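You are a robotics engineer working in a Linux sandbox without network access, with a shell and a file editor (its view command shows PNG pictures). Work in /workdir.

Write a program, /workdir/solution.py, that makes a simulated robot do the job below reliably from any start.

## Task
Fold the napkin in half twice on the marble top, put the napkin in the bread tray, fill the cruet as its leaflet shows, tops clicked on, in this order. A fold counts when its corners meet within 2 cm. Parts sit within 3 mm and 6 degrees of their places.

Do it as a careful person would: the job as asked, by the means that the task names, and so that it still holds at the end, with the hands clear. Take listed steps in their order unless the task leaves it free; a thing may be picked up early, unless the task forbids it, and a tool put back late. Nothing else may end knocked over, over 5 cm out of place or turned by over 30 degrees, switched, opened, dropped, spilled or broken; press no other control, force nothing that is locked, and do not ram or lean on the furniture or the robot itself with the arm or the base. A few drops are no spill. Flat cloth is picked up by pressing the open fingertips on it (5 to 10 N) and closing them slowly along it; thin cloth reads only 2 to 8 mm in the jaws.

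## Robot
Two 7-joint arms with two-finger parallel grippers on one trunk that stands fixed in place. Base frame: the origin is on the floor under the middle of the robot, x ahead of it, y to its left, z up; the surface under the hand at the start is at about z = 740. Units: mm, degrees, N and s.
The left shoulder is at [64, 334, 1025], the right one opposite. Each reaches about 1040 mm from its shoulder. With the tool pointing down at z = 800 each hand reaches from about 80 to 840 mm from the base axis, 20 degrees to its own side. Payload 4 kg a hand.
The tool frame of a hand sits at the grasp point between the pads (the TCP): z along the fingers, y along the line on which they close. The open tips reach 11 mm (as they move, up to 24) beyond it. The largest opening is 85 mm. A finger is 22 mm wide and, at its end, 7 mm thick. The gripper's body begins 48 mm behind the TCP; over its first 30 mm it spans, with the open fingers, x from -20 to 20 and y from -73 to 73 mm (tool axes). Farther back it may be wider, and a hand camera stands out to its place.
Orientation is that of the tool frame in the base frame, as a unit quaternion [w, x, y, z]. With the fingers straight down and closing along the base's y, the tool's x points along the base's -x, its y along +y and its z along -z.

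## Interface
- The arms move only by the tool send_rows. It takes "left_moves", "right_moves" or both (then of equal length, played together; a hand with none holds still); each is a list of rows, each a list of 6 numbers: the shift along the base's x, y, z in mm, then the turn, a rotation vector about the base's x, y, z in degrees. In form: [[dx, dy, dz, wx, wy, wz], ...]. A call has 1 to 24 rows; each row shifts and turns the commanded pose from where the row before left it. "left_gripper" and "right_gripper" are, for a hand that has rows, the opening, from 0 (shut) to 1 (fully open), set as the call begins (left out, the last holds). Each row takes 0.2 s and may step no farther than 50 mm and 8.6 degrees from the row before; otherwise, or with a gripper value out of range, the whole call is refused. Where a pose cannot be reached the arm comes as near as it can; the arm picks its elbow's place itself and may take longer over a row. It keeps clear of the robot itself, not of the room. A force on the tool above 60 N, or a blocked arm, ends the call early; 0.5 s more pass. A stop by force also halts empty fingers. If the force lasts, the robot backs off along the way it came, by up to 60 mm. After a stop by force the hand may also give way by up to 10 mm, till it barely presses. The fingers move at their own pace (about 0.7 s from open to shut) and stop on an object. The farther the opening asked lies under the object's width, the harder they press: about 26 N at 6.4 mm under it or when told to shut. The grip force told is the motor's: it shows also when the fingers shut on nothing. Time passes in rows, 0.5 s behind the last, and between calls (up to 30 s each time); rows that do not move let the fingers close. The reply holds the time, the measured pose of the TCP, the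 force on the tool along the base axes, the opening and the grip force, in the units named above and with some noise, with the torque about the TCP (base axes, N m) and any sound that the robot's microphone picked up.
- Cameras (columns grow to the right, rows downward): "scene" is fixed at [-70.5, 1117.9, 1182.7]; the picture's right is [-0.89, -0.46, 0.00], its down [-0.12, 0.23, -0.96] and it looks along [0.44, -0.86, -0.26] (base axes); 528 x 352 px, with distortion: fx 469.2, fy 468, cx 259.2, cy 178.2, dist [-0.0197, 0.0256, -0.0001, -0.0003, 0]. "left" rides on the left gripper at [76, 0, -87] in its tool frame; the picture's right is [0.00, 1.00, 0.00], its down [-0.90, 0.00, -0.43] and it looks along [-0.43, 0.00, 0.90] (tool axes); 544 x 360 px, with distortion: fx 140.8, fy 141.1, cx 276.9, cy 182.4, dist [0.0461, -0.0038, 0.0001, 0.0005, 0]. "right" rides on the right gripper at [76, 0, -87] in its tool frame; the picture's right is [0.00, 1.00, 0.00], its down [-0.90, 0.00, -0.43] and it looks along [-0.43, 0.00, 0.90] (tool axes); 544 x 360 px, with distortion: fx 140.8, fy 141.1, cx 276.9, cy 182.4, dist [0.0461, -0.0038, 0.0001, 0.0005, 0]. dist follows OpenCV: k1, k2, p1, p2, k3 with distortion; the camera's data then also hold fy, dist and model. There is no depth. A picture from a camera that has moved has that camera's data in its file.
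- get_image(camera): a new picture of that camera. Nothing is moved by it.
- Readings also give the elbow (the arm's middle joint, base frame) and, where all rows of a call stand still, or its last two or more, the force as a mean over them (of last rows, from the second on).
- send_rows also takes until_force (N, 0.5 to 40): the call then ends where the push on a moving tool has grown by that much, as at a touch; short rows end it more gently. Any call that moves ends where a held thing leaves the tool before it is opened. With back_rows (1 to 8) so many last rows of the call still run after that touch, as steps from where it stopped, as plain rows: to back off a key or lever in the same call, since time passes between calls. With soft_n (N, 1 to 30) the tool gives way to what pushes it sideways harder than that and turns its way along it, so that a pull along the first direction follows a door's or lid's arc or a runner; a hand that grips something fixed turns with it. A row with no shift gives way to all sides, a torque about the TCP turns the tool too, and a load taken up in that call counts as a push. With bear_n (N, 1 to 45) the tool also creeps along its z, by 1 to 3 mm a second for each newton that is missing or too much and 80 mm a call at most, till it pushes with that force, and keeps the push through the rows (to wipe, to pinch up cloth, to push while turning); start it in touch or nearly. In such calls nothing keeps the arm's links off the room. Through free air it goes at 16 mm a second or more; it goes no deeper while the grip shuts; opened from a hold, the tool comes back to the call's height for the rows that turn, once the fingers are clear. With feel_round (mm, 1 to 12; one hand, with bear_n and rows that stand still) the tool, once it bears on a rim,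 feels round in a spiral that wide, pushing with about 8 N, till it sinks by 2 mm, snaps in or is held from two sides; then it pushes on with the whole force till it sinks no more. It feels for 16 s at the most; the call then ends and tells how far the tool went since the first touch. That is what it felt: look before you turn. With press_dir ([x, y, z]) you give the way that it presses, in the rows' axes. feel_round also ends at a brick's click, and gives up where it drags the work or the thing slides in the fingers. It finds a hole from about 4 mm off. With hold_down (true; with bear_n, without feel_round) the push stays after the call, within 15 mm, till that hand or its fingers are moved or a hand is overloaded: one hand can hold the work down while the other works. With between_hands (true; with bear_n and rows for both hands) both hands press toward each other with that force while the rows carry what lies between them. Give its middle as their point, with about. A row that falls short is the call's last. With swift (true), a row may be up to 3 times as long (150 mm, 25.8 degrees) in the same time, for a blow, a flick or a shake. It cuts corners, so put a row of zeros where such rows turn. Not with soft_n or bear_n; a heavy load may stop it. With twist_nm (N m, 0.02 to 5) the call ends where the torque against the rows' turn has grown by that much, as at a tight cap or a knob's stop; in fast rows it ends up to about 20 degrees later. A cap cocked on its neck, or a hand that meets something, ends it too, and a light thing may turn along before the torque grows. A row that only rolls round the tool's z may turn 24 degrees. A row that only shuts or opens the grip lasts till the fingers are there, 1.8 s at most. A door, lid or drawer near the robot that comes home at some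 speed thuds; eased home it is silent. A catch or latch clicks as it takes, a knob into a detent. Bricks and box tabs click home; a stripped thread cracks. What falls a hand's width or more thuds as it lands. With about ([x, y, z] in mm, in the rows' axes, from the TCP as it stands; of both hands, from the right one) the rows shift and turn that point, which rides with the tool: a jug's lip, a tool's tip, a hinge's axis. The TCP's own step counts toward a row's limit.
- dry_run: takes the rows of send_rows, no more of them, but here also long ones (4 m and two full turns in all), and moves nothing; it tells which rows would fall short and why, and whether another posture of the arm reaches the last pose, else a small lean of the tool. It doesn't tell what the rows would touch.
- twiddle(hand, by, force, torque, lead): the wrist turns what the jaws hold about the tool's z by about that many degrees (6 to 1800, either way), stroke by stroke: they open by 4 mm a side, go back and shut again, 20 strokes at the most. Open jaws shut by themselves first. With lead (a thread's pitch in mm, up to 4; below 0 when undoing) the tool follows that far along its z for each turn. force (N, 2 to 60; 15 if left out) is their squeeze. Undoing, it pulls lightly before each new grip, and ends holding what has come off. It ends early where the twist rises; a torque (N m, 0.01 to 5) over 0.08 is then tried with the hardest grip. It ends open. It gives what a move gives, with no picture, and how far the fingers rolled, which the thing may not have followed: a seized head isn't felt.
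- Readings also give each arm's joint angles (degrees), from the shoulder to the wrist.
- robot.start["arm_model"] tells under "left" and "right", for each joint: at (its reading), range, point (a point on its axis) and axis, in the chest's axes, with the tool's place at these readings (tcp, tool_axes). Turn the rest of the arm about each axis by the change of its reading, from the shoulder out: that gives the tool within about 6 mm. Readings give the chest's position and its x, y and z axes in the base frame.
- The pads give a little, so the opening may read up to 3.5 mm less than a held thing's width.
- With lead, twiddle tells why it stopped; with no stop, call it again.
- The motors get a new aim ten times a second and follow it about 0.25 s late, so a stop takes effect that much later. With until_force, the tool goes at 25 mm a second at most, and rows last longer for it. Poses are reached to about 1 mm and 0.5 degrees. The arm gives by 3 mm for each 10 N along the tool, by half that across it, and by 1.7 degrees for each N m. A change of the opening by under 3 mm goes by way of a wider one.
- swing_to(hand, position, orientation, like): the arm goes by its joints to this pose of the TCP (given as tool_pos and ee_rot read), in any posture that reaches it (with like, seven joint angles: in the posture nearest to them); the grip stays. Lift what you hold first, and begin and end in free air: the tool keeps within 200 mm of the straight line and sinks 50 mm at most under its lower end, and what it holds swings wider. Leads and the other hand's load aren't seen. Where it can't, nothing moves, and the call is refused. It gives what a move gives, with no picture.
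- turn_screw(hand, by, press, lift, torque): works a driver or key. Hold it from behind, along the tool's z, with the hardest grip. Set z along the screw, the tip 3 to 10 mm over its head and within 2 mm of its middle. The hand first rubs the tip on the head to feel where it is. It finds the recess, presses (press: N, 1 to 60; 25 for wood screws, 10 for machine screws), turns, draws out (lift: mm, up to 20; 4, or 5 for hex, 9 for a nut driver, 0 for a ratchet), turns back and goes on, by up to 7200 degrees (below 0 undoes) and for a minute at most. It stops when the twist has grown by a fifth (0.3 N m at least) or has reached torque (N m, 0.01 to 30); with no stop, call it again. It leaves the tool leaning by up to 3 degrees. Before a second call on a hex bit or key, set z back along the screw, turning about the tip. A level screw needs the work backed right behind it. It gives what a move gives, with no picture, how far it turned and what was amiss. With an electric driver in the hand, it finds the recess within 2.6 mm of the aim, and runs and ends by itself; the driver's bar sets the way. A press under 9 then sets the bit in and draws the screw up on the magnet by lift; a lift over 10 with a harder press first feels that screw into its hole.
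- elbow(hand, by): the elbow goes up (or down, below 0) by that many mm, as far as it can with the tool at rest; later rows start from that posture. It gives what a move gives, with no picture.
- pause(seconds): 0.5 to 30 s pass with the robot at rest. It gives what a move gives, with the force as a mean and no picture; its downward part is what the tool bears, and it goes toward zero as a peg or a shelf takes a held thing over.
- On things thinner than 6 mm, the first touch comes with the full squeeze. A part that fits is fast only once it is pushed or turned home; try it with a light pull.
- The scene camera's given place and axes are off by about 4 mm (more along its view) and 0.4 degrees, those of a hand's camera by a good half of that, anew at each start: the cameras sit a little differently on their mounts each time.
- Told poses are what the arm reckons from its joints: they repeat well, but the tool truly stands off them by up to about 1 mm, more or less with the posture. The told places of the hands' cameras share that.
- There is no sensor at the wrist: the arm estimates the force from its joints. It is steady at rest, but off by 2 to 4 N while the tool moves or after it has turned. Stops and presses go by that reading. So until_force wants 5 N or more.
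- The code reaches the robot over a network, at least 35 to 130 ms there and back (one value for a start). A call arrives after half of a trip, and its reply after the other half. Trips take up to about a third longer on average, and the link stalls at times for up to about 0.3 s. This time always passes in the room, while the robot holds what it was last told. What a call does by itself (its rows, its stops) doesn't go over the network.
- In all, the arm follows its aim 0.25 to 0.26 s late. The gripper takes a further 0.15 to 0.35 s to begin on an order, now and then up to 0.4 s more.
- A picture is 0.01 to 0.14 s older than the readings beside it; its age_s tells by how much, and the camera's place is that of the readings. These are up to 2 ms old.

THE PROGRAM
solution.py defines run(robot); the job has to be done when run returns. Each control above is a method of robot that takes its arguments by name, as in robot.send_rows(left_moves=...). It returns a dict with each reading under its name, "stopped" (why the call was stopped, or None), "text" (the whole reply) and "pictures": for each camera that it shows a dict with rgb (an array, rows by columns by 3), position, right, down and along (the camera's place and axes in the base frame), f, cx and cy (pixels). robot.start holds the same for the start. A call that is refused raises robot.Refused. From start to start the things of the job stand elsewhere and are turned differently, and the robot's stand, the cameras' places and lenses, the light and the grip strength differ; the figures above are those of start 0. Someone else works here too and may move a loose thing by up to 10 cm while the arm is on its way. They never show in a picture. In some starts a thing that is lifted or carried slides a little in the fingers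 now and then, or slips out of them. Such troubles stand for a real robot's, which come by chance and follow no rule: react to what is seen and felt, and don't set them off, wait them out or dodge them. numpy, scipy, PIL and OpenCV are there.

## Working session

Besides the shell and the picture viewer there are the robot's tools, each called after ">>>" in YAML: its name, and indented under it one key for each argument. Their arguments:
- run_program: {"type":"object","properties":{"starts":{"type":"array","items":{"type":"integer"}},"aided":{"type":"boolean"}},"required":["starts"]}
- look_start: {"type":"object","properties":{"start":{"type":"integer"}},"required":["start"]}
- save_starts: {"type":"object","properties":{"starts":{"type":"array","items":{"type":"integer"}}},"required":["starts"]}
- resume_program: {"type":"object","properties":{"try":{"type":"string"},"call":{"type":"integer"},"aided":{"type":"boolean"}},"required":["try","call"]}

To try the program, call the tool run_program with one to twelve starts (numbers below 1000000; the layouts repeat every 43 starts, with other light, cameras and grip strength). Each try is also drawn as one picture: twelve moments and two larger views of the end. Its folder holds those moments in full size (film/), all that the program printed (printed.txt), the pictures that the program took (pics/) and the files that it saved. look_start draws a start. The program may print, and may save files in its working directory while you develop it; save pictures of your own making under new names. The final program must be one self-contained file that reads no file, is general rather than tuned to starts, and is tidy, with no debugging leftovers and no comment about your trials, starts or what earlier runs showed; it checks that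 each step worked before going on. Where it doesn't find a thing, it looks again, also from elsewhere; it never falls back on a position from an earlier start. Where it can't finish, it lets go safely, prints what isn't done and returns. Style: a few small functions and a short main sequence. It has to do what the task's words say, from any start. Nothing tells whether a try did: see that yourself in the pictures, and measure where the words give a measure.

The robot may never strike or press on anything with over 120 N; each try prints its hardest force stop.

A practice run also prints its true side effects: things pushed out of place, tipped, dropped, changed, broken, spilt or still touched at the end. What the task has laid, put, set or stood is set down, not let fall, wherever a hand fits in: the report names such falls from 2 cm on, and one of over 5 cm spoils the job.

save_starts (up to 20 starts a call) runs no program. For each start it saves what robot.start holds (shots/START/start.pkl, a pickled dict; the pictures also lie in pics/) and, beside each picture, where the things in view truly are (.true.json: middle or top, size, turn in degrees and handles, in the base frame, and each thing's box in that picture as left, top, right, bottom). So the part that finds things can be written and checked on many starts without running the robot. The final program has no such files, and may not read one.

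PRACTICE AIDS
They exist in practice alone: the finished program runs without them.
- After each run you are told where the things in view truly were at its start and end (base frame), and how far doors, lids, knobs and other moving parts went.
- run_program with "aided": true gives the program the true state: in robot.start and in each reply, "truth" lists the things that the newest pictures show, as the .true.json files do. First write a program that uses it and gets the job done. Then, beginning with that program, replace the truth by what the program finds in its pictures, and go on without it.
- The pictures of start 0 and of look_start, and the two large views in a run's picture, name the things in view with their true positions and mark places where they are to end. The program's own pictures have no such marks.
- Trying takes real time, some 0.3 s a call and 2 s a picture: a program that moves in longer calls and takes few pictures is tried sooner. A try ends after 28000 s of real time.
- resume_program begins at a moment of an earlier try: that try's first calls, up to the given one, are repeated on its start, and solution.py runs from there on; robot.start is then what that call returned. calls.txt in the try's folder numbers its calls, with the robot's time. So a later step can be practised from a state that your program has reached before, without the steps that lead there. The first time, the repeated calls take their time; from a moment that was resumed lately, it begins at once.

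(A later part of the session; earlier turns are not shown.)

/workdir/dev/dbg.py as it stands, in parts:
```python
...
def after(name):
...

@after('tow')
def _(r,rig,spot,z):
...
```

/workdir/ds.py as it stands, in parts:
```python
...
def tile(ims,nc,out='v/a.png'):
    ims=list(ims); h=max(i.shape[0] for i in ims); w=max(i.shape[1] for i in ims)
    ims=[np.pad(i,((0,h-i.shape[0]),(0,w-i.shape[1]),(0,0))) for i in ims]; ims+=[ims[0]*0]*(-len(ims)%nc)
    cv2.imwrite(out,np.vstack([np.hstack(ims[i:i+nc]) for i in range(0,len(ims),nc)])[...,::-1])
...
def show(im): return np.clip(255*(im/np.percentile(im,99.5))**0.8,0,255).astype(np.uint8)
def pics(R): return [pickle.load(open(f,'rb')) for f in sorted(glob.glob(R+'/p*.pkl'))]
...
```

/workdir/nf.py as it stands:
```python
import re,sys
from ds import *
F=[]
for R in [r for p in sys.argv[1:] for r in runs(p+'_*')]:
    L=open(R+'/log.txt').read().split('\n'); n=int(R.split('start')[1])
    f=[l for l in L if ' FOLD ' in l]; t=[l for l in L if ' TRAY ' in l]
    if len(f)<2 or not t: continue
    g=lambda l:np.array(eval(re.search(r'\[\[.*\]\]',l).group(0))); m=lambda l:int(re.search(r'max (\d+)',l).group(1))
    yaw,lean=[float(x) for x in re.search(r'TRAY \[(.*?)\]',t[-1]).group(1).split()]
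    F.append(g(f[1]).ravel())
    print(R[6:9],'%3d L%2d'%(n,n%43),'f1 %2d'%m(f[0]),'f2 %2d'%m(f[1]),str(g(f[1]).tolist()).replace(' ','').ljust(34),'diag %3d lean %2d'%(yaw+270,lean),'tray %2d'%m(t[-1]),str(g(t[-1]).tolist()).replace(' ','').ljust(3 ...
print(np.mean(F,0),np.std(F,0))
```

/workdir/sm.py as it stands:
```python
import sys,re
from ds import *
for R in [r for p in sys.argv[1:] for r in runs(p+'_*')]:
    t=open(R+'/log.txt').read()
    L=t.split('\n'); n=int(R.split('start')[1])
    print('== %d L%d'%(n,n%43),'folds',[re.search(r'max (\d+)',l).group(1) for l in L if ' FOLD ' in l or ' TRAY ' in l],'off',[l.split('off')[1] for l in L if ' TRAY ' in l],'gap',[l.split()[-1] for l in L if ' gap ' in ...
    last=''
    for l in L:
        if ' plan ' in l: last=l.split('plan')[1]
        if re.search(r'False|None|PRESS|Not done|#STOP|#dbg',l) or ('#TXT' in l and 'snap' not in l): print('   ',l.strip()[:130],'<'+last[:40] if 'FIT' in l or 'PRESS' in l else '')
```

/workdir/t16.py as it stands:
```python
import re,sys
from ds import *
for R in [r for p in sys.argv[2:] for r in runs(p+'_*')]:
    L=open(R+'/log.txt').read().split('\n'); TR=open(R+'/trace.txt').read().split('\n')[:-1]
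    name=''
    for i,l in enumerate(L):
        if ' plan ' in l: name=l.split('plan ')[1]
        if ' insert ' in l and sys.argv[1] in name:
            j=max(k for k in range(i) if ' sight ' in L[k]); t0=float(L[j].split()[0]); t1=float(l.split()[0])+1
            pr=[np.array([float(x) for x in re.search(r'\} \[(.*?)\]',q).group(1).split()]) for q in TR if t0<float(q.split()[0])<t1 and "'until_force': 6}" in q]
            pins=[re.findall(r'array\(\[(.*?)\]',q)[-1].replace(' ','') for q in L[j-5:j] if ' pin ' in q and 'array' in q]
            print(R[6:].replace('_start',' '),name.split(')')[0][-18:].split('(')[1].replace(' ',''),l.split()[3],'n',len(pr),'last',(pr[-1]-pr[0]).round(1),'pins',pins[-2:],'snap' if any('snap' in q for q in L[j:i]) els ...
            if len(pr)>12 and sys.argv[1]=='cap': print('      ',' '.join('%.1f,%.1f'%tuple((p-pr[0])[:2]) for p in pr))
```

>>> run_program:
  starts: [83,430,431,432,433,434,435,436]
  aided: true

```text
start 83: the program ran to its end; ended at 696 s after 446 calls; force stops 0; side effects: none; picture: runs/046_start83/film.png
truly, at the start (base frame, mm): napkin middle [689.0, 36.0, 741.0], its own corners [[539.0, 177.0, 741.0], [541.0, -107.0, 741.0], [839.0, -113.0, 741.0], [836.0, 185.0, 741.0]], 97% lying open; marble top top [743.0, -15.0, 740.0], turned -90.0 degrees; tray top [631.0, 293.0, 745.0], turned -86.0 degrees; cruet stand middle [726.0, -307.0, 751.0], turned -82.0 degrees; oil bottle middle [665.0, -442.0, 791.0], turned -66.0 degrees; salt shaker middle [549.0, -395.0, 775.0], turned 156.0 degrees; chilli pot middle [623.0, -180.0, 767.0], turned -27.0 degrees; cheese pot middle [778.0, -174.0, 767.0], turned -34.0 degrees; bottle cap middle [527.0, -317.0, 748.0], turned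 6.0 degrees; shaker top middle [513.0, -237.0, 749.0], turned -28.0 degrees; chilli pot lid middle [453.0, -319.0, 747.0], turned -118.0 degrees; cheese pot lid middle [446.0, -421.0, 747.0], turned -170.0 degrees; bread tray middle [631.0, 293.0, 757.0], turned -86.0 degrees
truly, at the end (base frame, mm): napkin middle [634.0, 333.0, 748.0], its own corners [[575.0, 249.0, 750.0], [579.0, 254.0, 747.0], [580.0, 254.0, 746.0], [579.0, 247.0, 752.0]], 25% lying open; marble top top [743.0, -15.0, 740.0], turned -90.0 degrees; tray top [628.0, 325.0, 745.0], turned -86.0 degrees; cruet stand middle [727.0, -307.0, 751.0], turned -82.0 degrees; oil bottle middle [756.0, -270.0, 797.0], turned 80.0 degrees; salt shaker middle [765.0, -333.0, 781.0], turned -8.0 degrees; chilli pot middle [691.0, -279.0, 773.0], turned 10.0 degrees; cheese pot middle [698.0, -344.0, 773.0], turned -17.0 degrees; bottle cap middle [756.0, -270.0, 845.0], turned -143.0 degrees; shaker top middle [765.0, -333.0, 817.0], turned 175.0 degrees; chilli pot lid middle [691.0, -279.0, 799.0], turned -94.0 degrees; cheese pot lid middle [698.0, -344.0, 799.0], turned -23.0 degrees; bread tray middle [628.0, 325.0, 757.0], turned -86.0 degrees; label middle [688.0, 548.0, 816.0], turned -90.0 degrees; mailer right inner wall middle [555.0, 624.0, 741.0], turned to 0.0 degrees (shut 90.0, open 0.0); label feeder middle [741.0, 548.0, 777.0], turned -90.0 degrees
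truly, parts that move: mailer right inner wall turns from 90 (shut) to 0 (open) degrees: 0 at the start, 0 to 0 on the way, 0 at the end

start 430: the program ran to its end; ended at 505 s after 294 calls; force stops 0; side effects: none; picture: runs/046_start430/film.png
truly, at the start (base frame, mm): napkin middle [555.0, -18.0, 742.0], its own corners [[413.0, 131.0, 741.0], [403.0, -151.0, 754.0], [697.0, -173.0, 741.0], [710.0, 122.0, 741.0]], 99% lying open; marble top top [693.0, -65.0, 740.0], turned -90.0 degrees; tray top [596.0, 265.0, 745.0], turned -83.0 degrees; cruet stand middle [712.0, -354.0, 751.0], turned -87.0 degrees; oil bottle middle [556.0, -334.0, 791.0], turned -45.0 degrees; salt shaker middle [449.0, -375.0, 775.0], turned 77.0 degrees; chilli pot middle [608.0, -483.0, 767.0], turned -166.0 degrees; cheese pot middle [542.0, -436.0, 767.0], turned 86.0 degrees; bottle cap middle [405.0, -277.0, 748.0], turned -30.0 degrees; shaker top middle [425.0, -479.0, 749.0], turned 171.0 degrees; chilli pot lid middle [424.0, -122.0, 747.0], turned -141.0 degrees; cheese pot lid middle [646.0, -220.0, 747.0], turned 68.0 degrees; bread tray middle [596.0, 265.0, 757.0], turned -83.0 degrees
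truly, at the end (base frame, mm): napkin middle [589.0, 281.0, 748.0], its own corners [[522.0, 205.0, 748.0], [531.0, 202.0, 746.0], [530.0, 204.0, 746.0], [525.0, 203.0, 751.0]], 26% lying open; marble top top [693.0, -65.0, 740.0], turned -90.0 degrees; tray top [594.0, 274.0, 745.0], turned -84.0 degrees; cruet stand middle [712.0, -354.0, 751.0], turned -87.0 degrees; oil bottle middle [743.0, -319.0, 797.0], turned -43.0 degrees; salt shaker middle [748.0, -385.0, 781.0], turned -111.0 degrees; chilli pot middle [678.0, -323.0, 773.0], turned -139.0 degrees; cheese pot middle [682.0, -389.0, 773.0], turned 153.0 degrees; bottle cap middle [743.0, -319.0, 845.0], turned -28.0 degrees; shaker top middle [748.0, -385.0, 817.0], turned -2.0 degrees; chilli pot lid middle [678.0, -323.0, 799.0], turned -116.0 degrees; cheese pot lid middle [682.0, -389.0, 799.0], turned 87.0 degrees; bread tray middle [594.0, 274.0, 757.0], turned -84.0 degrees; label middle [638.0, 498.0, 816.0], turned -90.0 degrees; label feeder middle [691.0, 498.0, 777.0], turned -90.0 degrees; mailer right outer wall middle [506.0, 641.0, 741.0], turned to -0.0 degrees (shut 90.0, open 0.0)
truly, parts that move: mailer right inner wall turns from 90 (shut) to 0 (open) degrees: 0 at the start, 0 to 0 on the way, 0 at the end; mailer right wall top turns from 90 (shut) to 0 (open) degrees: 0 at the start, 0 to 0 on the way, 0 at the end; mailer right outer wall turns from 90 (shut) to 0 (open) degrees: -0 at the start, -0 to -0 on the way, -0 at the end

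start 431: the program ran to its end; ended at 526 s after 337 calls; force stops 0; side effects: none; picture: runs/046_start431/film.png
truly, at the start (base frame, mm): napkin middle [700.0, 29.0, 741.0], its own corners [[544.0, 162.0, 741.0], [559.0, -120.0, 741.0], [856.0, -112.0, 741.0], [840.0, 185.0, 741.0]], 100% lying open; marble top top [743.0, -15.0, 740.0], turned -90.0 degrees; tray top [716.0, 318.0, 745.0], turned -57.0 degrees; cruet stand middle [659.0, -338.0, 751.0], turned -161.0 degrees; oil bottle middle [607.0, -173.0, 791.0], turned -171.0 degrees; salt shaker middle [527.0, -456.0, 775.0], turned 6.0 degrees; chilli pot middle [447.0, -447.0, 767.0], turned -132.0 degrees; cheese pot middle [814.0, -253.0, 767.0], turned -18.0 degrees; bottle cap middle [498.0, -68.0, 748.0], turned 115.0 degrees; shaker top middle [692.0, -196.0, 749.0], turned -18.0 degrees; chilli pot lid middle [530.0, -367.0, 747.0], turned 61.0 degrees; cheese pot lid middle [476.0, -258.0, 747.0], turned -53.0 degrees
truly, at the end (base frame, mm): napkin middle [704.0, 345.0, 748.0], its own corners [[681.0, 247.0, 749.0], [679.0, 250.0, 746.0], [681.0, 250.0, 746.0], [687.0, 247.0, 751.0]], 26% lying open; marble top top [743.0, -15.0, 740.0], turned -90.0 degrees; tray top [699.0, 343.0, 745.0], turned -58.0 degrees; cruet stand middle [659.0, -339.0, 751.0], turned -161.0 degrees; oil bottle middle [702.0, -359.0, 797.0], turned -146.0 degrees; salt shaker middle [638.0, -382.0, 781.0], turned 16.0 degrees; chilli pot middle [680.0, -298.0, 773.0], turned -167.0 degrees; cheese pot middle [617.0, -318.0, 773.0], turned -18.0 degrees; bottle cap middle [702.0, -359.0, 845.0], turned 111.0 degrees; shaker top middle [638.0, -382.0, 817.0], turned 15.0 degrees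; chilli pot lid middle [680.0, -298.0, 799.0], turned 93.0 degrees; cheese pot lid middle [617.0, -318.0, 799.0], turned -22.0 degrees; bread tray middle [699.0, 343.0, 757.0], turned -58.0 degrees; label middle [688.0, 548.0, 816.0], turned -90.0 degrees; mailer right inner wall middle [555.0, 624.0, 741.0], turned to 0.0 degrees (shut 90.0, open 0.0); label feeder middle [741.0, 548.0, 777.0], turned -90.0 degrees
truly, parts that move: mailer right inner wall turns from 90 (shut) to 0 (open) degrees: 0 at the start, 0 to 0 on the way, 0 at the end

start 432: the program ran to its end; ended at 608 s after 387 calls; force stops 0; side effects: none; picture: runs/046_start432/film.png
truly, at the start (base frame, mm): napkin middle [652.0, -69.0, 741.0], its own corners [[482.0, 47.0, 741.0], [528.0, -233.0, 741.0], [823.0, -193.0, 741.0], [774.0, 101.0, 741.0]], 100% lying open; marble top top [743.0, -115.0, 740.0], turned -90.0 degrees; tray top [719.0, 214.0, 745.0], turned -76.0 degrees; cruet stand middle [753.0, -374.0, 751.0], turned -7.0 degrees; oil bottle middle [487.0, -493.0, 791.0], turned 44.0 degrees; salt shaker middle [494.0, -254.0, 775.0], turned -24.0 degrees; chilli pot middle [813.0, -511.0, 767.0], turned 133.0 degrees; cheese pot middle [559.0, -525.0, 767.0], turned 16.0 degrees; bottle cap middle [607.0, -344.0, 748.0], turned 93.0 degrees; shaker top middle [474.0, -354.0, 749.0], turned -12.0 degrees; chilli pot lid middle [612.0, -429.0, 747.0], turned 15.0 degrees; cheese pot lid middle [600.0, -276.0, 747.0], turned -97.0 degrees
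truly, at the end (base frame, mm): napkin middle [719.0, 240.0, 749.0], its own corners [[659.0, 159.0, 748.0], [661.0, 162.0, 747.0], [662.0, 163.0, 746.0], [660.0, 161.0, 750.0]], 25% lying open; marble top top [743.0, -115.0, 740.0], turned -90.0 degrees; tray top [715.0, 234.0, 745.0], turned -76.0 degrees; cruet stand middle [753.0, -374.0, 751.0], turned -7.0 degrees; oil bottle middle [726.0, -338.0, 797.0], turned 80.0 degrees; salt shaker middle [789.0, -347.0, 781.0], turned 9.0 degrees; chilli pot middle [716.0, -404.0, 773.0], turned 135.0 degrees; cheese pot middle [782.0, -412.0, 773.0], turned 50.0 degrees; bottle cap middle [726.0, -338.0, 845.0], turned 90.0 degrees; shaker top middle [789.0, -347.0, 817.0], turned -7.0 degrees; chilli pot lid middle [716.0, -404.0, 799.0], turned 24.0 degrees; cheese pot lid middle [782.0, -412.0, 799.0], turned -110.0 degrees; label middle [688.0, 448.0, 816.0], turned -90.0 degrees; mailer right inner wall middle [555.0, 524.0, 741.0], turned to 0.0 degrees (shut 90.0, open 0.0); bread tray middle [715.0, 234.0, 757.0], turned -76.0 degrees; label feeder middle [741.0, 448.0, 777.0], turned -90.0 degrees
truly, parts that move: mailer right inner wall turns from 90 (shut) to 0 (open) degrees: 0 at the start, 0 to 0 on the way, 0 at the end; mailer right wall top turns from 90 (shut) to 0 (open) degrees: 0 at the start, 0 to 0 on the way, 0 at the end

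start 433: the program ran to its end; ended at 963 s after 700 calls; force stops 0; side effects: none; picture: runs/046_start433/film.png
truly, at the start (base frame, mm): napkin middle [501.0, -22.0, 741.0], its own corners [[326.0, 85.0, 741.0], [384.0, -191.0, 741.0], [677.0, -138.0, 741.0], [615.0, 153.0, 741.0]], 100% lying open; marble top top [593.0, -65.0, 740.0], turned -90.0 degrees; tray top [642.0, 278.0, 745.0], turned -111.0 degrees; cruet stand middle [631.0, -440.0, 751.0], turned -118.0 degrees; oil bottle middle [435.0, -299.0, 791.0], turned 156.0 degrees; salt shaker middle [504.0, -381.0, 775.0], turned -85.0 degrees; chilli pot middle [503.0, -480.0, 767.0], turned 72.0 degrees; cheese pot middle [333.0, -359.0, 767.0], turned 81.0 degrees; bottle cap middle [309.0, -236.0, 748.0], turned -29.0 degrees; shaker top middle [507.0, -218.0, 749.0], turned -152.0 degrees; chilli pot lid middle [362.0, -487.0, 747.0], turned -51.0 degrees; cheese pot lid middle [433.0, -431.0, 747.0], turned -102.0 degrees; bread tray middle [642.0, 278.0, 757.0], turned -111.0 degrees
truly, at the end (base frame, mm): napkin middle [649.0, 288.0, 748.0], its own corners [[559.0, 242.0, 750.0], [562.0, 246.0, 746.0], [562.0, 245.0, 746.0], [561.0, 239.0, 752.0]], 25% lying open; marble top top [593.0, -65.0, 740.0], turned -90.0 degrees; tray top [645.0, 284.0, 745.0], turned -110.0 degrees; cruet stand middle [632.0, -440.0, 751.0], turned -117.0 degrees; oil bottle middle [677.0, -427.0, 797.0], turned 147.0 degrees; salt shaker middle [646.0, -485.0, 781.0], turned -19.0 degrees; chilli pot middle [618.0, -394.0, 773.0], turned 55.0 degrees; cheese pot middle [589.0, -454.0, 773.0], turned 78.0 degrees; bottle cap middle [677.0, -427.0, 845.0], turned -29.0 degrees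; shaker top middle [646.0, -485.0, 817.0], turned -86.0 degrees; chilli pot lid middle [618.0, -394.0, 799.0], turned -37.0 degrees; cheese pot lid middle [589.0, -454.0, 799.0], turned -114.0 degrees; label middle [538.0, 498.0, 816.0], turned -90.0 degrees; bread tray middle [645.0, 284.0, 757.0], turned -110.0 degrees; label feeder middle [591.0, 498.0, 777.0], turned -90.0 degrees; mailer right inner wall middle [405.0, 574.0, 741.0], turned to 0.0 degrees (shut 90.0, open 0.0)
truly, parts that move: mailer right inner wall turns from 90 (shut) to 0 (open) degrees: 0 at the start, 0 to 0 on the way, 0 at the end; mailer right lid wing turns from 90 (shut) to 0 (open) degrees: 0 at the start, 0 to 0 on the way, 0 at the end

start 434: the program ran to its end; ended at 470 s after 310 calls; force stops 0; side effects: none; picture: runs/046_start434/film.png
truly, at the start (base frame, mm): napkin middle [571.0, 44.0, 741.0], its own corners [[408.0, 170.0, 741.0], [437.0, -112.0, 741.0], [734.0, -90.0, 741.0], [703.0, 206.0, 741.0]], 100% lying open; marble top top [643.0, -15.0, 740.0], turned -90.0 degrees; tray top [591.0, 344.0, 745.0], turned -78.0 degrees; cruet stand middle [644.0, -218.0, 751.0], turned -98.0 degrees; oil bottle middle [688.0, -409.0, 791.0], turned -66.0 degrees; salt shaker middle [442.0, -238.0, 775.0], turned 155.0 degrees; chilli pot middle [503.0, -306.0, 767.0], turned -88.0 degrees; cheese pot middle [520.0, -192.0, 767.0], turned 4.0 degrees; bottle cap middle [530.0, -428.0, 748.0], turned -21.0 degrees; shaker top middle [364.0, -60.0, 749.0], turned -80.0 degrees; chilli pot lid middle [423.0, -424.0, 747.0], turned -40.0 degrees; cheese pot lid middle [613.0, -369.0, 747.0], turned 175.0 degrees; bread tray middle [591.0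, 344.0, 757.0], turned -78.0 degrees; cruet leaflet middle [851.0, -196.0, 873.0], turned -87.0 degrees
truly, at the end (base frame, mm): napkin middle [593.0, 346.0, 749.0], its own corners [[670.0, 283.0, 748.0], [667.0, 281.0, 746.0], [668.0, 282.0, 746.0], [671.0, 287.0, 750.0]], 26% lying open; marble top top [643.0, -15.0, 740.0], turned -90.0 degrees; tray top [591.0, 344.0, 745.0], turned -78.0 degrees; cruet stand middle [645.0, -218.0, 751.0], turned -98.0 degrees; oil bottle middle [682.0, -190.0, 797.0], turned -66.0 degrees; salt shaker middle [673.0, -254.0, 781.0], turned 125.0 degrees; chilli pot middle [616.0, -181.0, 773.0], turned -39.0 degrees; cheese pot middle [608.0, -245.0, 773.0], turned 5.0 degrees; bottle cap middle [682.0, -190.0, 845.0], turned 25.0 degrees; shaker top middle [673.0, -254.0, 817.0], turned -155.0 degrees; chilli pot lid middle [616.0, -181.0, 799.0], turned -130.0 degrees; cheese pot lid middle [608.0, -245.0, 799.0], turned 179.0 degrees; bread tray middle [591.0, 344.0, 757.0], turned -78.0 degrees; label middle [588.0, 548.0, 816.0], turned -90.0 degrees; label feeder middle [641.0, 548.0, 777.0], turned -90.0 degrees; mailer right inner wall middle [455.0, 624.0, 741.0], turned to 0.0 degrees (shut 90.0, open 0.0)
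truly, parts that move: mailer right inner wall turns from 90 (shut) to 0 (open) degrees: 0 at the start, 0 to 0 on the way, 0 at the end

start 435: the program ran to its end; ended at 642 s after 427 calls; force stops 0; side effects: none; picture: runs/046_start435/film.png
truly, at the start (base frame, mm): napkin middle [500.0, -19.0, 741.0], its own corners [[346.0, 117.0, 741.0], [356.0, -166.0, 741.0], [654.0, -163.0, 741.0], [643.0, 134.0, 741.0]], 99% lying open; marble top top [593.0, -65.0, 740.0], turned -90.0 degrees; tray top [393.0, 248.0, 745.0], turned -95.0 degrees; cruet stand middle [580.0, -349.0, 751.0], turned -90.0 degrees; oil bottle middle [404.0, -270.0, 791.0], turned -148.0 degrees; salt shaker middle [407.0, -354.0, 775.0], turned 120.0 degrees; chilli pot middle [469.0, -273.0, 767.0], turned 86.0 degrees; cheese pot middle [611.0, -467.0, 767.0], turned -151.0 degrees; bottle cap middle [573.0, -245.0, 748.0], turned 176.0 degrees; shaker top middle [425.0, -474.0, 749.0], turned -131.0 degrees; chilli pot lid middle [332.0, -511.0, 747.0], turned 65.0 degrees; cheese pot lid middle [298.0, -430.0, 747.0], turned 11.0 degrees; bread tray middle [393.0, 248.0, 757.0], turned -95.0 degrees
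truly, at the end (base frame, mm): napkin middle [386.0, 262.0, 748.0], its own corners [[437.0, 175.0, 750.0], [433.0, 175.0, 747.0], [434.0, 174.0, 746.0], [435.0, 181.0, 751.0]], 26% lying open; marble top top [593.0, -65.0, 740.0], turned -90.0 degrees; tray top [395.0, 272.0, 745.0], turned -96.0 degrees; cruet stand middle [581.0, -349.0, 751.0], turned -90.0 degrees; oil bottle middle [613.0, -316.0, 797.0], turned -137.0 degrees; salt shaker middle [614.0, -381.0, 781.0], turned 79.0 degrees; chilli pot middle [547.0, -317.0, 773.0], turned 120.0 degrees; cheese pot middle [548.0, -382.0, 773.0], turned -158.0 degrees; bottle cap middle [613.0, -316.0, 845.0], turned 177.0 degrees; shaker top middle [614.0, -381.0, 817.0], turned -124.0 degrees; chilli pot lid middle [547.0, -317.0, 799.0], turned 123.0 degrees; cheese pot lid middle [548.0, -382.0, 799.0], turned 27.0 degrees; bread tray middle [395.0, 272.0, 757.0], turned -96.0 degrees; label middle [538.0, 498.0, 816.0], turned -90.0 degrees; label feeder middle [591.0, 498.0, 777.0], turned -90.0 degrees; mailer right inner wall middle [405.0, 574.0, 741.0], turned to 0.0 degrees (shut 90.0, open 0.0)
truly, parts that move: mailer right inner wall turns from 90 (shut) to 0 (open) degrees: 0 at the start, 0 to 0 on the way, 0 at the end; mailer right wall top turns from 90 (shut) to 0 (open) degrees: 0 at the start, 0 to 0 on the way, 0 at the end

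start 436: the program ran to its end; ended at 628 s after 415 calls; force stops 0; side effects: none; picture: runs/046_start436/film.png
truly, at the start (base frame, mm): napkin middle [525.0, 22.0, 741.0], its own corners [[356.0, 139.0, 741.0], [399.0, -141.0, 741.0], [694.0, -104.0, 741.0], [649.0, 190.0, 741.0]], 100% lying open; marble top top [593.0, -15.0, 740.0], turned -90.0 degrees; tray top [542.0, 316.0, 745.0], turned -70.0 degrees; cruet stand middle [617.0, -392.0, 751.0], turned 98.0 degrees; oil bottle middle [543.0, -189.0, 791.0], turned -76.0 degrees; salt shaker middle [471.0, -266.0, 775.0], turned 118.0 degrees; chilli pot middle [402.0, -423.0, 767.0], turned -74.0 degrees; cheese pot middle [322.0, -124.0, 767.0], turned 109.0 degrees; bottle cap middle [318.0, -201.0, 748.0], turned -60.0 degrees; shaker top middle [413.0, -185.0, 749.0], turned 3.0 degrees; chilli pot lid middle [397.0, -305.0, 747.0], turned -77.0 degrees; cheese pot lid middle [323.0, -342.0, 747.0], turned -46.0 degrees; cruet leaflet middle [812.0, -202.0, 873.0], turned -91.0 degrees; bread tray middle [542.0, 316.0, 757.0], turned -70.0 degrees
truly, at the end (base frame, mm): napkin middle [535.0, 320.0, 749.0], its own corners [[618.0, 265.0, 749.0], [616.0, 265.0, 747.0], [616.0, 265.0, 746.0], [612.0, 267.0, 752.0]], 25% lying open; marble top top [593.0, -15.0, 740.0], turned -90.0 degrees; tray top [538.0, 324.0, 745.0], turned -70.0 degrees; cruet stand middle [617.0, -392.0, 751.0], turned 97.0 degrees; oil bottle middle [588.0, -430.0, 797.0], turned -54.0 degrees; salt shaker middle [580.0, -363.0, 781.0], turned 100.0 degrees; chilli pot middle [654.0, -422.0, 773.0], turned -77.0 degrees; cheese pot middle [646.0, -354.0, 773.0], turned 108.0 degrees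; bottle cap middle [588.0, -430.0, 845.0], turned -88.0 degrees; shaker top middle [580.0, -363.0, 817.0], turned 25.0 degrees; chilli pot lid middle [654.0, -422.0, 799.0], turned -58.0 degrees; cheese pot lid middle [646.0, -354.0, 799.0], turned -25.0 degrees; bread tray middle [538.0, 324.0, 757.0], turned -70.0 degrees; label middle [538.0, 548.0, 816.0], turned -90.0 degrees; label feeder middle [591.0, 548.0, 777.0], turned -90.0 degrees; cruet leaflet middle [812.0, -202.0, 873.0], turned -91.0 degrees
truly, parts that move: mailer right inner wall turns from 90 (shut) to 0 (open) degrees: 0 at the start, 0 to 0 on the way, 0 at the end; mailer right wall top turns from 90 (shut) to 0 (open) degrees: 0 at the start, 0 to 0 on the way, 0 at the end; mailer right lid wing turns from 90 (shut) to 0 (open) degrees: 0 at the start, 0 to 0 on the way, 0 at the end; mailer right back ear turns from 90 (shut) to 0 (open) degrees: 0 at the start, 0 to 0 on the way, 0 at the end; mailer right outer wall turns from 90 (shut) to 0 (open) degrees: -0 at the start, -0 to -0 on the way, -0 at the end
```

```bash
cd /workdir; python3 sm.py 046 | grep -v "tool went" | cut -c1-150 | head -60; python3 nf.py 046; grep -h RELOOK runs/046_*/log.txt | awk '{printf "%s %s%s%s; ", $4,$5,$6,$7}'
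```

```text
== 83 L40 folds ['5', '10', '9'] off [' [6. 8.]'] gap ['2', '39'] pins 3 snaps 4 surveys 5
== 430 L0 folds ['26', '13', '9'] off [' [-5.  7.]'] gap ['28', '36'] pins 3 snaps 4 surveys 3
== 431 L1 folds ['5', '9', '9'] off [' [5. 2.]'] gap ['5', '34'] pins 3 snaps 4 surveys 4
== 432 L2 folds ['5', '9', '5'] off [' [4. 6.]'] gap ['16', '38'] pins 3 snaps 4 surveys 6
    #STOP 305.9 in row 4 (right hand): the held thing left the tool; the commanded pose is now the measured one [555.7, -522.9, 860.4] 
    308 p53 FIT cheese pot False < cheese pot (-15, -56, -56) room 13 16
    pin chilli pot 0.00 None 
    367 p64 pick None 56.1 true [-92.7  64.6  67.7] 0 
    370 p64 FIT chilli pot False < chilli pot (15, -203, -151) room 21 16
== 433 L3 folds ['5', '9', '9'] off [' [4. 4.]'] gap ['28', '41'] pins 3 snaps 4 surveys 6
    476 p55 insert False [2.9 1.9 8.3] true [-0.8 -0.6 22.7] 0 
    495 p55 FIT cheese pot lid False < cheese pot lid (0, -149, -162) room 50 
    621 p64 insert False [3.  1.7 8. ] true [-0.6  0.2 22.5] 1 
    638 p64 FIT cheese pot lid False < cheese pot lid (0, -149, -162) room 51 
    765 p73 insert False [2.7 1.  8.2] true [-0.6 -0.1 23.5] 1 
    781 p73 FIT cheese pot lid False < cheese pot lid (0, -149, -162) room 51 
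== 434 L4 folds ['5', '8', '8'] off [' [2. 2.]'] gap ['46'] pins 3 snaps 4 surveys 4
    #STOP 240.2 in row 1 (right hand): the held thing left the tool; the commanded pose is now the measured one [504.3, -305.7, 860.8] 
    243 p41 FIT chilli pot False < chilli pot (0, -181, -129) room 24 16
== 435 L5 folds ['4', '8', '8'] off [' [ -9. -10.]'] gap ['13', '37'] pins 3 snaps 4 surveys 4
    503 p58 insert False [3.1 1.3 7.8] true [ 2.6  0.  26.8] 1 
    519 p58 FIT chilli pot lid False < chilli pot lid (-22, -107, -47) room 8 
== 436 L6 folds ['4', '9', '7'] off [' [-3. -4.]'] gap ['27', '36'] pins 3 snaps 4 surveys 5
    pin chilli pot 0.00 None 
    322 p54 pick None 56.4 true [-19.8 -49.3  87.7] 0 
    326 p54 FIT chilli pot False < chilli pot (0, -144, -88) room 12 12
46_  83 L40 f1  5 f2 10 [[-1,3,1],[3,-2,7],[4,4,9]]        diag  53 lean  0 tray  9 [[0,-1,1],[4,-6,4],[7,-2,6]]          [6. 8.]
46_ 430 L 0 f1 26 f2 13 [[7,4,0],[5,-9,4],[6,-1,8]]        diag  54 lean  0 tray  9 [[2,1,0],[-2,-8,2],[0,-5,5]]          [-5.  7.]
46_ 431 L 1 f1  5 f2  9 [[-2,2,1],[1,1,4],[0,6,7]]         diag  77 lean  0 tray  9 [[-1,-2,0],[3,-2,3],[6,3,5]]          [5. 2.]
46_ 432 L 2 f1  5 f2  9 [[-1,1,1],[0,-3,2],[-9,-3,3]]      diag  59 lean  0 tray  5 [[1,-1,1],[3,-4,2],[1,-2,4]]          [4. 6.]
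46_ 433 L 3 f1  5 f2  9 [[-1,3,1],[2,0,4],[2,4,8]]         diag  28 lean  0 tray  9 [[-1,0,0],[4,-2,4],[6,1,6]]           [4. 4.]
46_ 434 L 4 f1  5 f2  8 [[-3,0,1],[2,3,2],[3,6,4]]         diag 134 lean  0 tray  8 [[-1,-1,0],[2,1,2],[3,5,4]]           [2. 2.]
46_ 435 L 5 f1  4 f2  8 [[-1,1,1],[2,3,3],[-4,6,5]]        diag 125 lean  0 tray  8 [[-1,1,1],[3,2,4],[0,7,5]]            [ -9. -10.]
46_ 436 L 6 f1  4 f2  9 [[-1,1,1],[3,-2,4],[-4,4,7]]       diag 140 lean  0 tray  7 [[0,0,1],[2,0,3],[-4,2,6]]            [-3. -4.]
[-0.4  1.9  0.9  2.2 -1.1  3.8 -0.2  3.2  6.4] [2.9 1.3 0.3 1.4 3.7 1.5 4.7 3.2 2. ]
0.17 [22.0.]; 0.08 [-4.-18.]; 0.22 [2.2.]; 0.24 [0.0.]; 0.11 [0.0.]; 0.23 [0.1.]; 0.19 [-2.4.]; 0.11 [-8.2.]; 0.27 [1.2.]; 0.20 [-16.4.]; 0.11 [2.-2.]; 0.25 [2.2.]; 0.04 [226.172.]; 0.10 [-28.112.]; 0.21 [1.50.]; 0.16 [4.-2.]; 0.09 [0.110.]; 0.20 [0.2.]; 0.04 [168.124.]; 0.08 [-108.208.]; 0.21 [-0.52.]; 0.19 [6.-4.]; 0.13 [2.0.]; 0.24 [1.1.]; 
```

```bash
cd /workdir; python3 - <<'E'
s=open('dev/dbg.py').read(); i=s.index("@after('tow')"); open('dev/dbg.py','w').write(s[:i].rstrip()+'\n')
E
grep -h "cal" runs/046_start433/log.txt; sed -n '/plan cheese pot lid/,$p' runs/046_start433/log.txt | grep -v "LEFT\|survey\|TXT\|lower True 9\|FIT" | cut -c1-120 | head -34; python3 t16.py lid 046 | cut -c1-100;  python3 t16.py top 046 | cut -c1-100; python3 t16.py cap 046 | grep -v '^    ' | cut -c1-100; grep -c PRESS runs/046_*/log.txt | tr '\n' ' '
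```

```text
 51 p12 cal [0.49, 0.93, -0.4, -0.05, -0.21, -0.21] nan 12
 51 p12 cal [1.22, 0.91, -1.14, -0.06, -0.35, -0.15] nan 38
 76 p15 cal [-1.13, 0.18, 0.31, 0.04, -0.11, 0.02] nan 0
362 p52 plan cheese pot lid (0, -149, -162) room 50 16
     pin cheese pot lid 0.69 (array([0.9, 0.1]), array([0.9, 1.1]))
     pin cheese pot lid 0.71 (array([ 0.3, -0.5]), array([1.2, 0.6]))
378 p54 pick [ 0.   0.  22.4] 40.7 true [-0.9  0.4 22.7] 0
     pin cheese pot 0.45 (array([0.7, 1. ]), array([0.1, 0.8]))
380 p55 sight true [-1.5 -0.2 23.3] 0
387 p55 lower True 6 [0.2 0.  8.6] [0.0, -0.7, 0.7] true [-1.1 -0.5 23. ] 0
476 p55 insert False [2.9 1.9 8.3] true [-0.8 -0.6 22.7] 0
505 p61 plan cheese pot lid (0, -149, -162) room 51 16
     pin cheese pot lid 0.67 (array([ 0.1, -1.3]), array([1.1, 0.2]))
     pin cheese pot lid 0.69 (array([ 0.3, -0.1]), array([1.3, 0.1]))
524 p63 pick [ 0.4 -0.  22.5] 40.7 true [-0.7 -0.5 22.7] 0
     pin cheese pot 0.45 (array([1.5, 1. ]), array([-0.1,  1.9]))
526 p64 sight true [-0.7 -0.2 22.5] 0
533 p64 lower True 6 [ 0.5 -0.   8.2] [1.1, 0.9, 0.0] true [-1.1  0.4 22.7] 0
621 p64 insert False [3.  1.7 8. ] true [-0.6  0.2 22.5] 1
649 p70 plan cheese pot lid (0, -149, -162) room 51 16
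     pin cheese pot lid 0.67 (array([0.6, 0.2]), array([0.6, 0.7]))
     pin cheese pot lid 0.69 (array([ 0.6, -0.3]), array([1.2, 0.4]))
668 p72 pick [ 0.5 -0.  23.3] 40.7 true [-0.6  0.2 23.8] 0
     pin cheese pot 0.47 (array([2. , 1.3]), array([0.4, 2.2]))
670 p73 sight true [-0.5 -0.  23.2] 0
677 p73 lower True 6 [-0.  -0.4  8.1] [0.6, 0.0, 1.6] true [-1.   0.3 23.4] 0
765 p73 insert False [2.7 1.  8.2] true [-0.6 -0.1 23.5] 1
791 p79 plan cheese pot lid (0, -149, -162) room 50 16
     pin cheese pot lid 0.67 (array([ 0.6, -1.4]), array([1.1, 0.6]))
     pin cheese pot lid 0.71 (array([ 0.6, -0.3]), array([1.7, 0.3]))
810 p81 pick [-0.   0.  22.3] 40.7 true [-1.8  0.  23.1] 0
     pin cheese pot 0.46 (array([2.7, 1.1]), array([0.1, 2. ]))
811 p82 sight true [-2.3 -0.5 23.6] 0
818 p82 lower True 6 [0.2 0.5 8.7] [-0.1, 1.5, 0.4] true [-1.4  0.1 23. ] 0
846 p82 insert True [ 1.4 -1.   1.8] true [-1.7  0.5 23.1] 0
853 p82 click True [792.0, 806.0] 0
853 p82 plan chilli pot lid (-8, -91, -76) room 10 15
46 83 -15,-92,-305 True n 15 last [-1.  -2.  -6.2] pins ['1.8,2.', '0.5,1.1'] 
46 83 0,-152,-129 True n 1 last [0. 0. 0.] pins ['1.6,0.9', '1.4,1.5'] 
46 430 0,-148,-130 True n 1 last [0. 0. 0.] pins ['0.7,-0.2', '0.7,0.8'] 
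46 430 0,-149,-129 True n 1 last [0. 0. 0.] pins ['0.8,-0.5', '0.7,0.8'] 
46 431 0,-149,-118 True n 2 last [ 0.3  0.1 -6.1] pins ['0.4,0.6', '-0.4,1.6'] 
46 431 0,-148,-116 True n 1 last [0. 0. 0.] pins ['0.6,0.2', '0.7,0.8'] 
46 432 8,-133,-146 True n 1 last [0. 0. 0.] pins ['-0.2,-0.6', '-0.,0.2'] 
46 432 0,-149,-141 True n 1 last [0. 0. 0.] pins ['0.8,0.2', '-0.9,-0.2'] 
46 433 0,-149,-162 False n 29 last [ 2.6  1.9 -0.3] pins ['1.2,0.6', '0.1,0.8'] 
46 433 0,-149,-162 False n 29 last [ 2.7  1.8 -0.2] pins ['1.3,0.1', '-0.1,1.9'] 
46 433 0,-149,-162 False n 29 last [2.6 1.4 0.1] pins ['1.2,0.4', '0.4,2.2'] 
46 433 0,-149,-162 True n 10 last [ 1.2 -1.5 -6.9] pins ['1.7,0.3', '0.1,2.'] 
46 433 -8,-91,-76 True n 1 last [0. 0. 0.] pins ['1.,0.8', '0.,1.5'] 
46 434 0,-148,-145 True n 1 last [0. 0. 0.] pins ['-0.,-0.9', '-0.1,0.1'] 
46 434 0,-144,-234 True n 1 last [0. 0. 0.] pins ['0.3,-0.9', '-0.5,-0.8'] 
46 435 0,-151,-135 True n 1 last [0. 0. 0.] pins ['1.6,0.4', '0.1,1.6'] 
46 435 -22,-107,-47 False n 29 last [ 3.4  1.6 -0.2] pins ['1.8,2.3', '0.6,2.2'] 
46 435 -22,-107,-47 True n 4 last [-0.8  0.3 -6.7] pins ['1.4,1.5', '1.,1.8'] 
46 436 0,-151,-126 True n 13 last [ 1.6 -0.9 -6.7] pins ['1.2,0.8', '-0.5,0.8'] 
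46 436 0,-150,-133 True n 2 last [ 0.9 -0.1 -6.6] pins ['0.6,0.1', '0.,0.8'] 
46 83 -8,-152,-309 True n 4 last [-0.5 -0.4 -7.6] pins ['1.1,1.3', '0.7,1.5'] snap
46 430 -15,-136,-309 True n 1 last [0. 0. 0.] pins ['0.4,0.2', '-0.1,0.6'] snap
46 431 0,-152,-119 True n 1 last [0. 0. 0.] pins ['0.6,0.6', '0.2,0.4'] snap
46 432 8,-152,-151 True n 3 last [ 0.1  1.5 -8. ] pins ['-0.3,-0.6', '-0.9,0.2'] snap
46 433 -8,-150,-84 True n 2 last [ 0.2 -1.5 -7.9] pins ['0.6,0.6', '-0.2,0.4'] snap
46 434 0,-152,-232 True n 2 last [ 0.  -1.4 -4.9] pins ['0.6,-1.5', '-0.2,-0.6'] snap
46 435 0,-141,-134 True n 1 last [0. 0. 0.] pins ['0.4,0.6', '1.1,1.6'] snap
46 436 0,-151,-128 True n 5 last [ 0.8 -0.3 -8.4] pins ['1.3,0.6', '-0.4,-0.2'] snap
46 83 -8,-152,-304 True n 4 last [ -1.   -0.3 -10.3] pins ['0.8,0.7', '1.,1.5'] 
46 430 0,-150,-148 True n 1 last [0. 0. 0.] pins ['1.,-0.4', '0.9,0.3'] 
46 431 0,-148,-152 True n 1 last [0. 0. 0.] pins ['0.3,0.3', '1.,0.7'] 
46 432 0,-151,-155 True n 1 last [0. 0. 0.] pins ['0.7,0.', '0.4,-0.2'] 
46 433 0,-148,-148 True n 4 last [ -1.3  -0.3 -10.7] pins ['1.1,0.2', '1.4,0.9'] 
46 434 0,-181,-136 True n 1 last [0. 0. 0.] pins ['-0.2,-1.6', '-0.2,-0.2'] 
46 435 0,-129,-128 True n 1 last [0. 0. 0.] pins ['1.3,2.', '1.3,1.2'] 
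46 436 0,-152,-180 True n 5 last [  1.4  -1.1 -10.5] pins ['1.5,1.3', '0.4,0.3'] 
runs/046_start430/log.txt:0 runs/046_start431/log.txt:0 runs/046_start432/log.txt:0 runs/046_start433/log.txt:0 runs/046_start434/log.txt:0 runs/046_start435/log.txt:0 runs/046_start436/log.txt:0 runs/046_start83/log.txt:0 
```

```bash
cd /workdir && grep -n "overview\|pinch\|FOLD" runs/046_start430/log.txt | cut -c1-130; python3 - <<'E'
from ds import *
R='runs/046_start430'; L=pics(R); k=[int(l.split()[1][1:]) for l in open(R+'/log.txt') if ' FOLD ' in l][0]
tile([show(L[i][0]['rgb'][:320,60:480]) for i in (k-5,k-3,k-2,k-1,k,k+1)],3)
E
```

```text
5: 71 p14 overview right sides [294.3 286.9 296.9 290.5] turn -2.6
6: 75 p15 overview left sides [296.8 288.7 299.3 293.3] turn -2.8
10: 93 p17 overview left sides [294.6 286.  296.9 290.6] turn -2.6
13:120 p20 pinch True [1.9, 1.5]
14:136 p22 FOLD pull 0 [[2, 1, 1], [2, 12, 23]] max 26 764.0 0.5
15:140 p23 overview left sides [146.7 298.5 142.5 295. ] turn -2.0
16:156 p24 pinch True [4.4]
17:170 p25 FOLD pull 0 [[7, 4, 0], [5, -9, 4], [6, -1, 8]] max 13 761.0 0.25
18:175 p26 overview left sides [150.  150.  147.  148.5] turn 0.1
20:194 p28 pinch True [2.2]
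24:217 p31 overview left sides [149.3 151.3 154.8 150.6] turn 5.8
```

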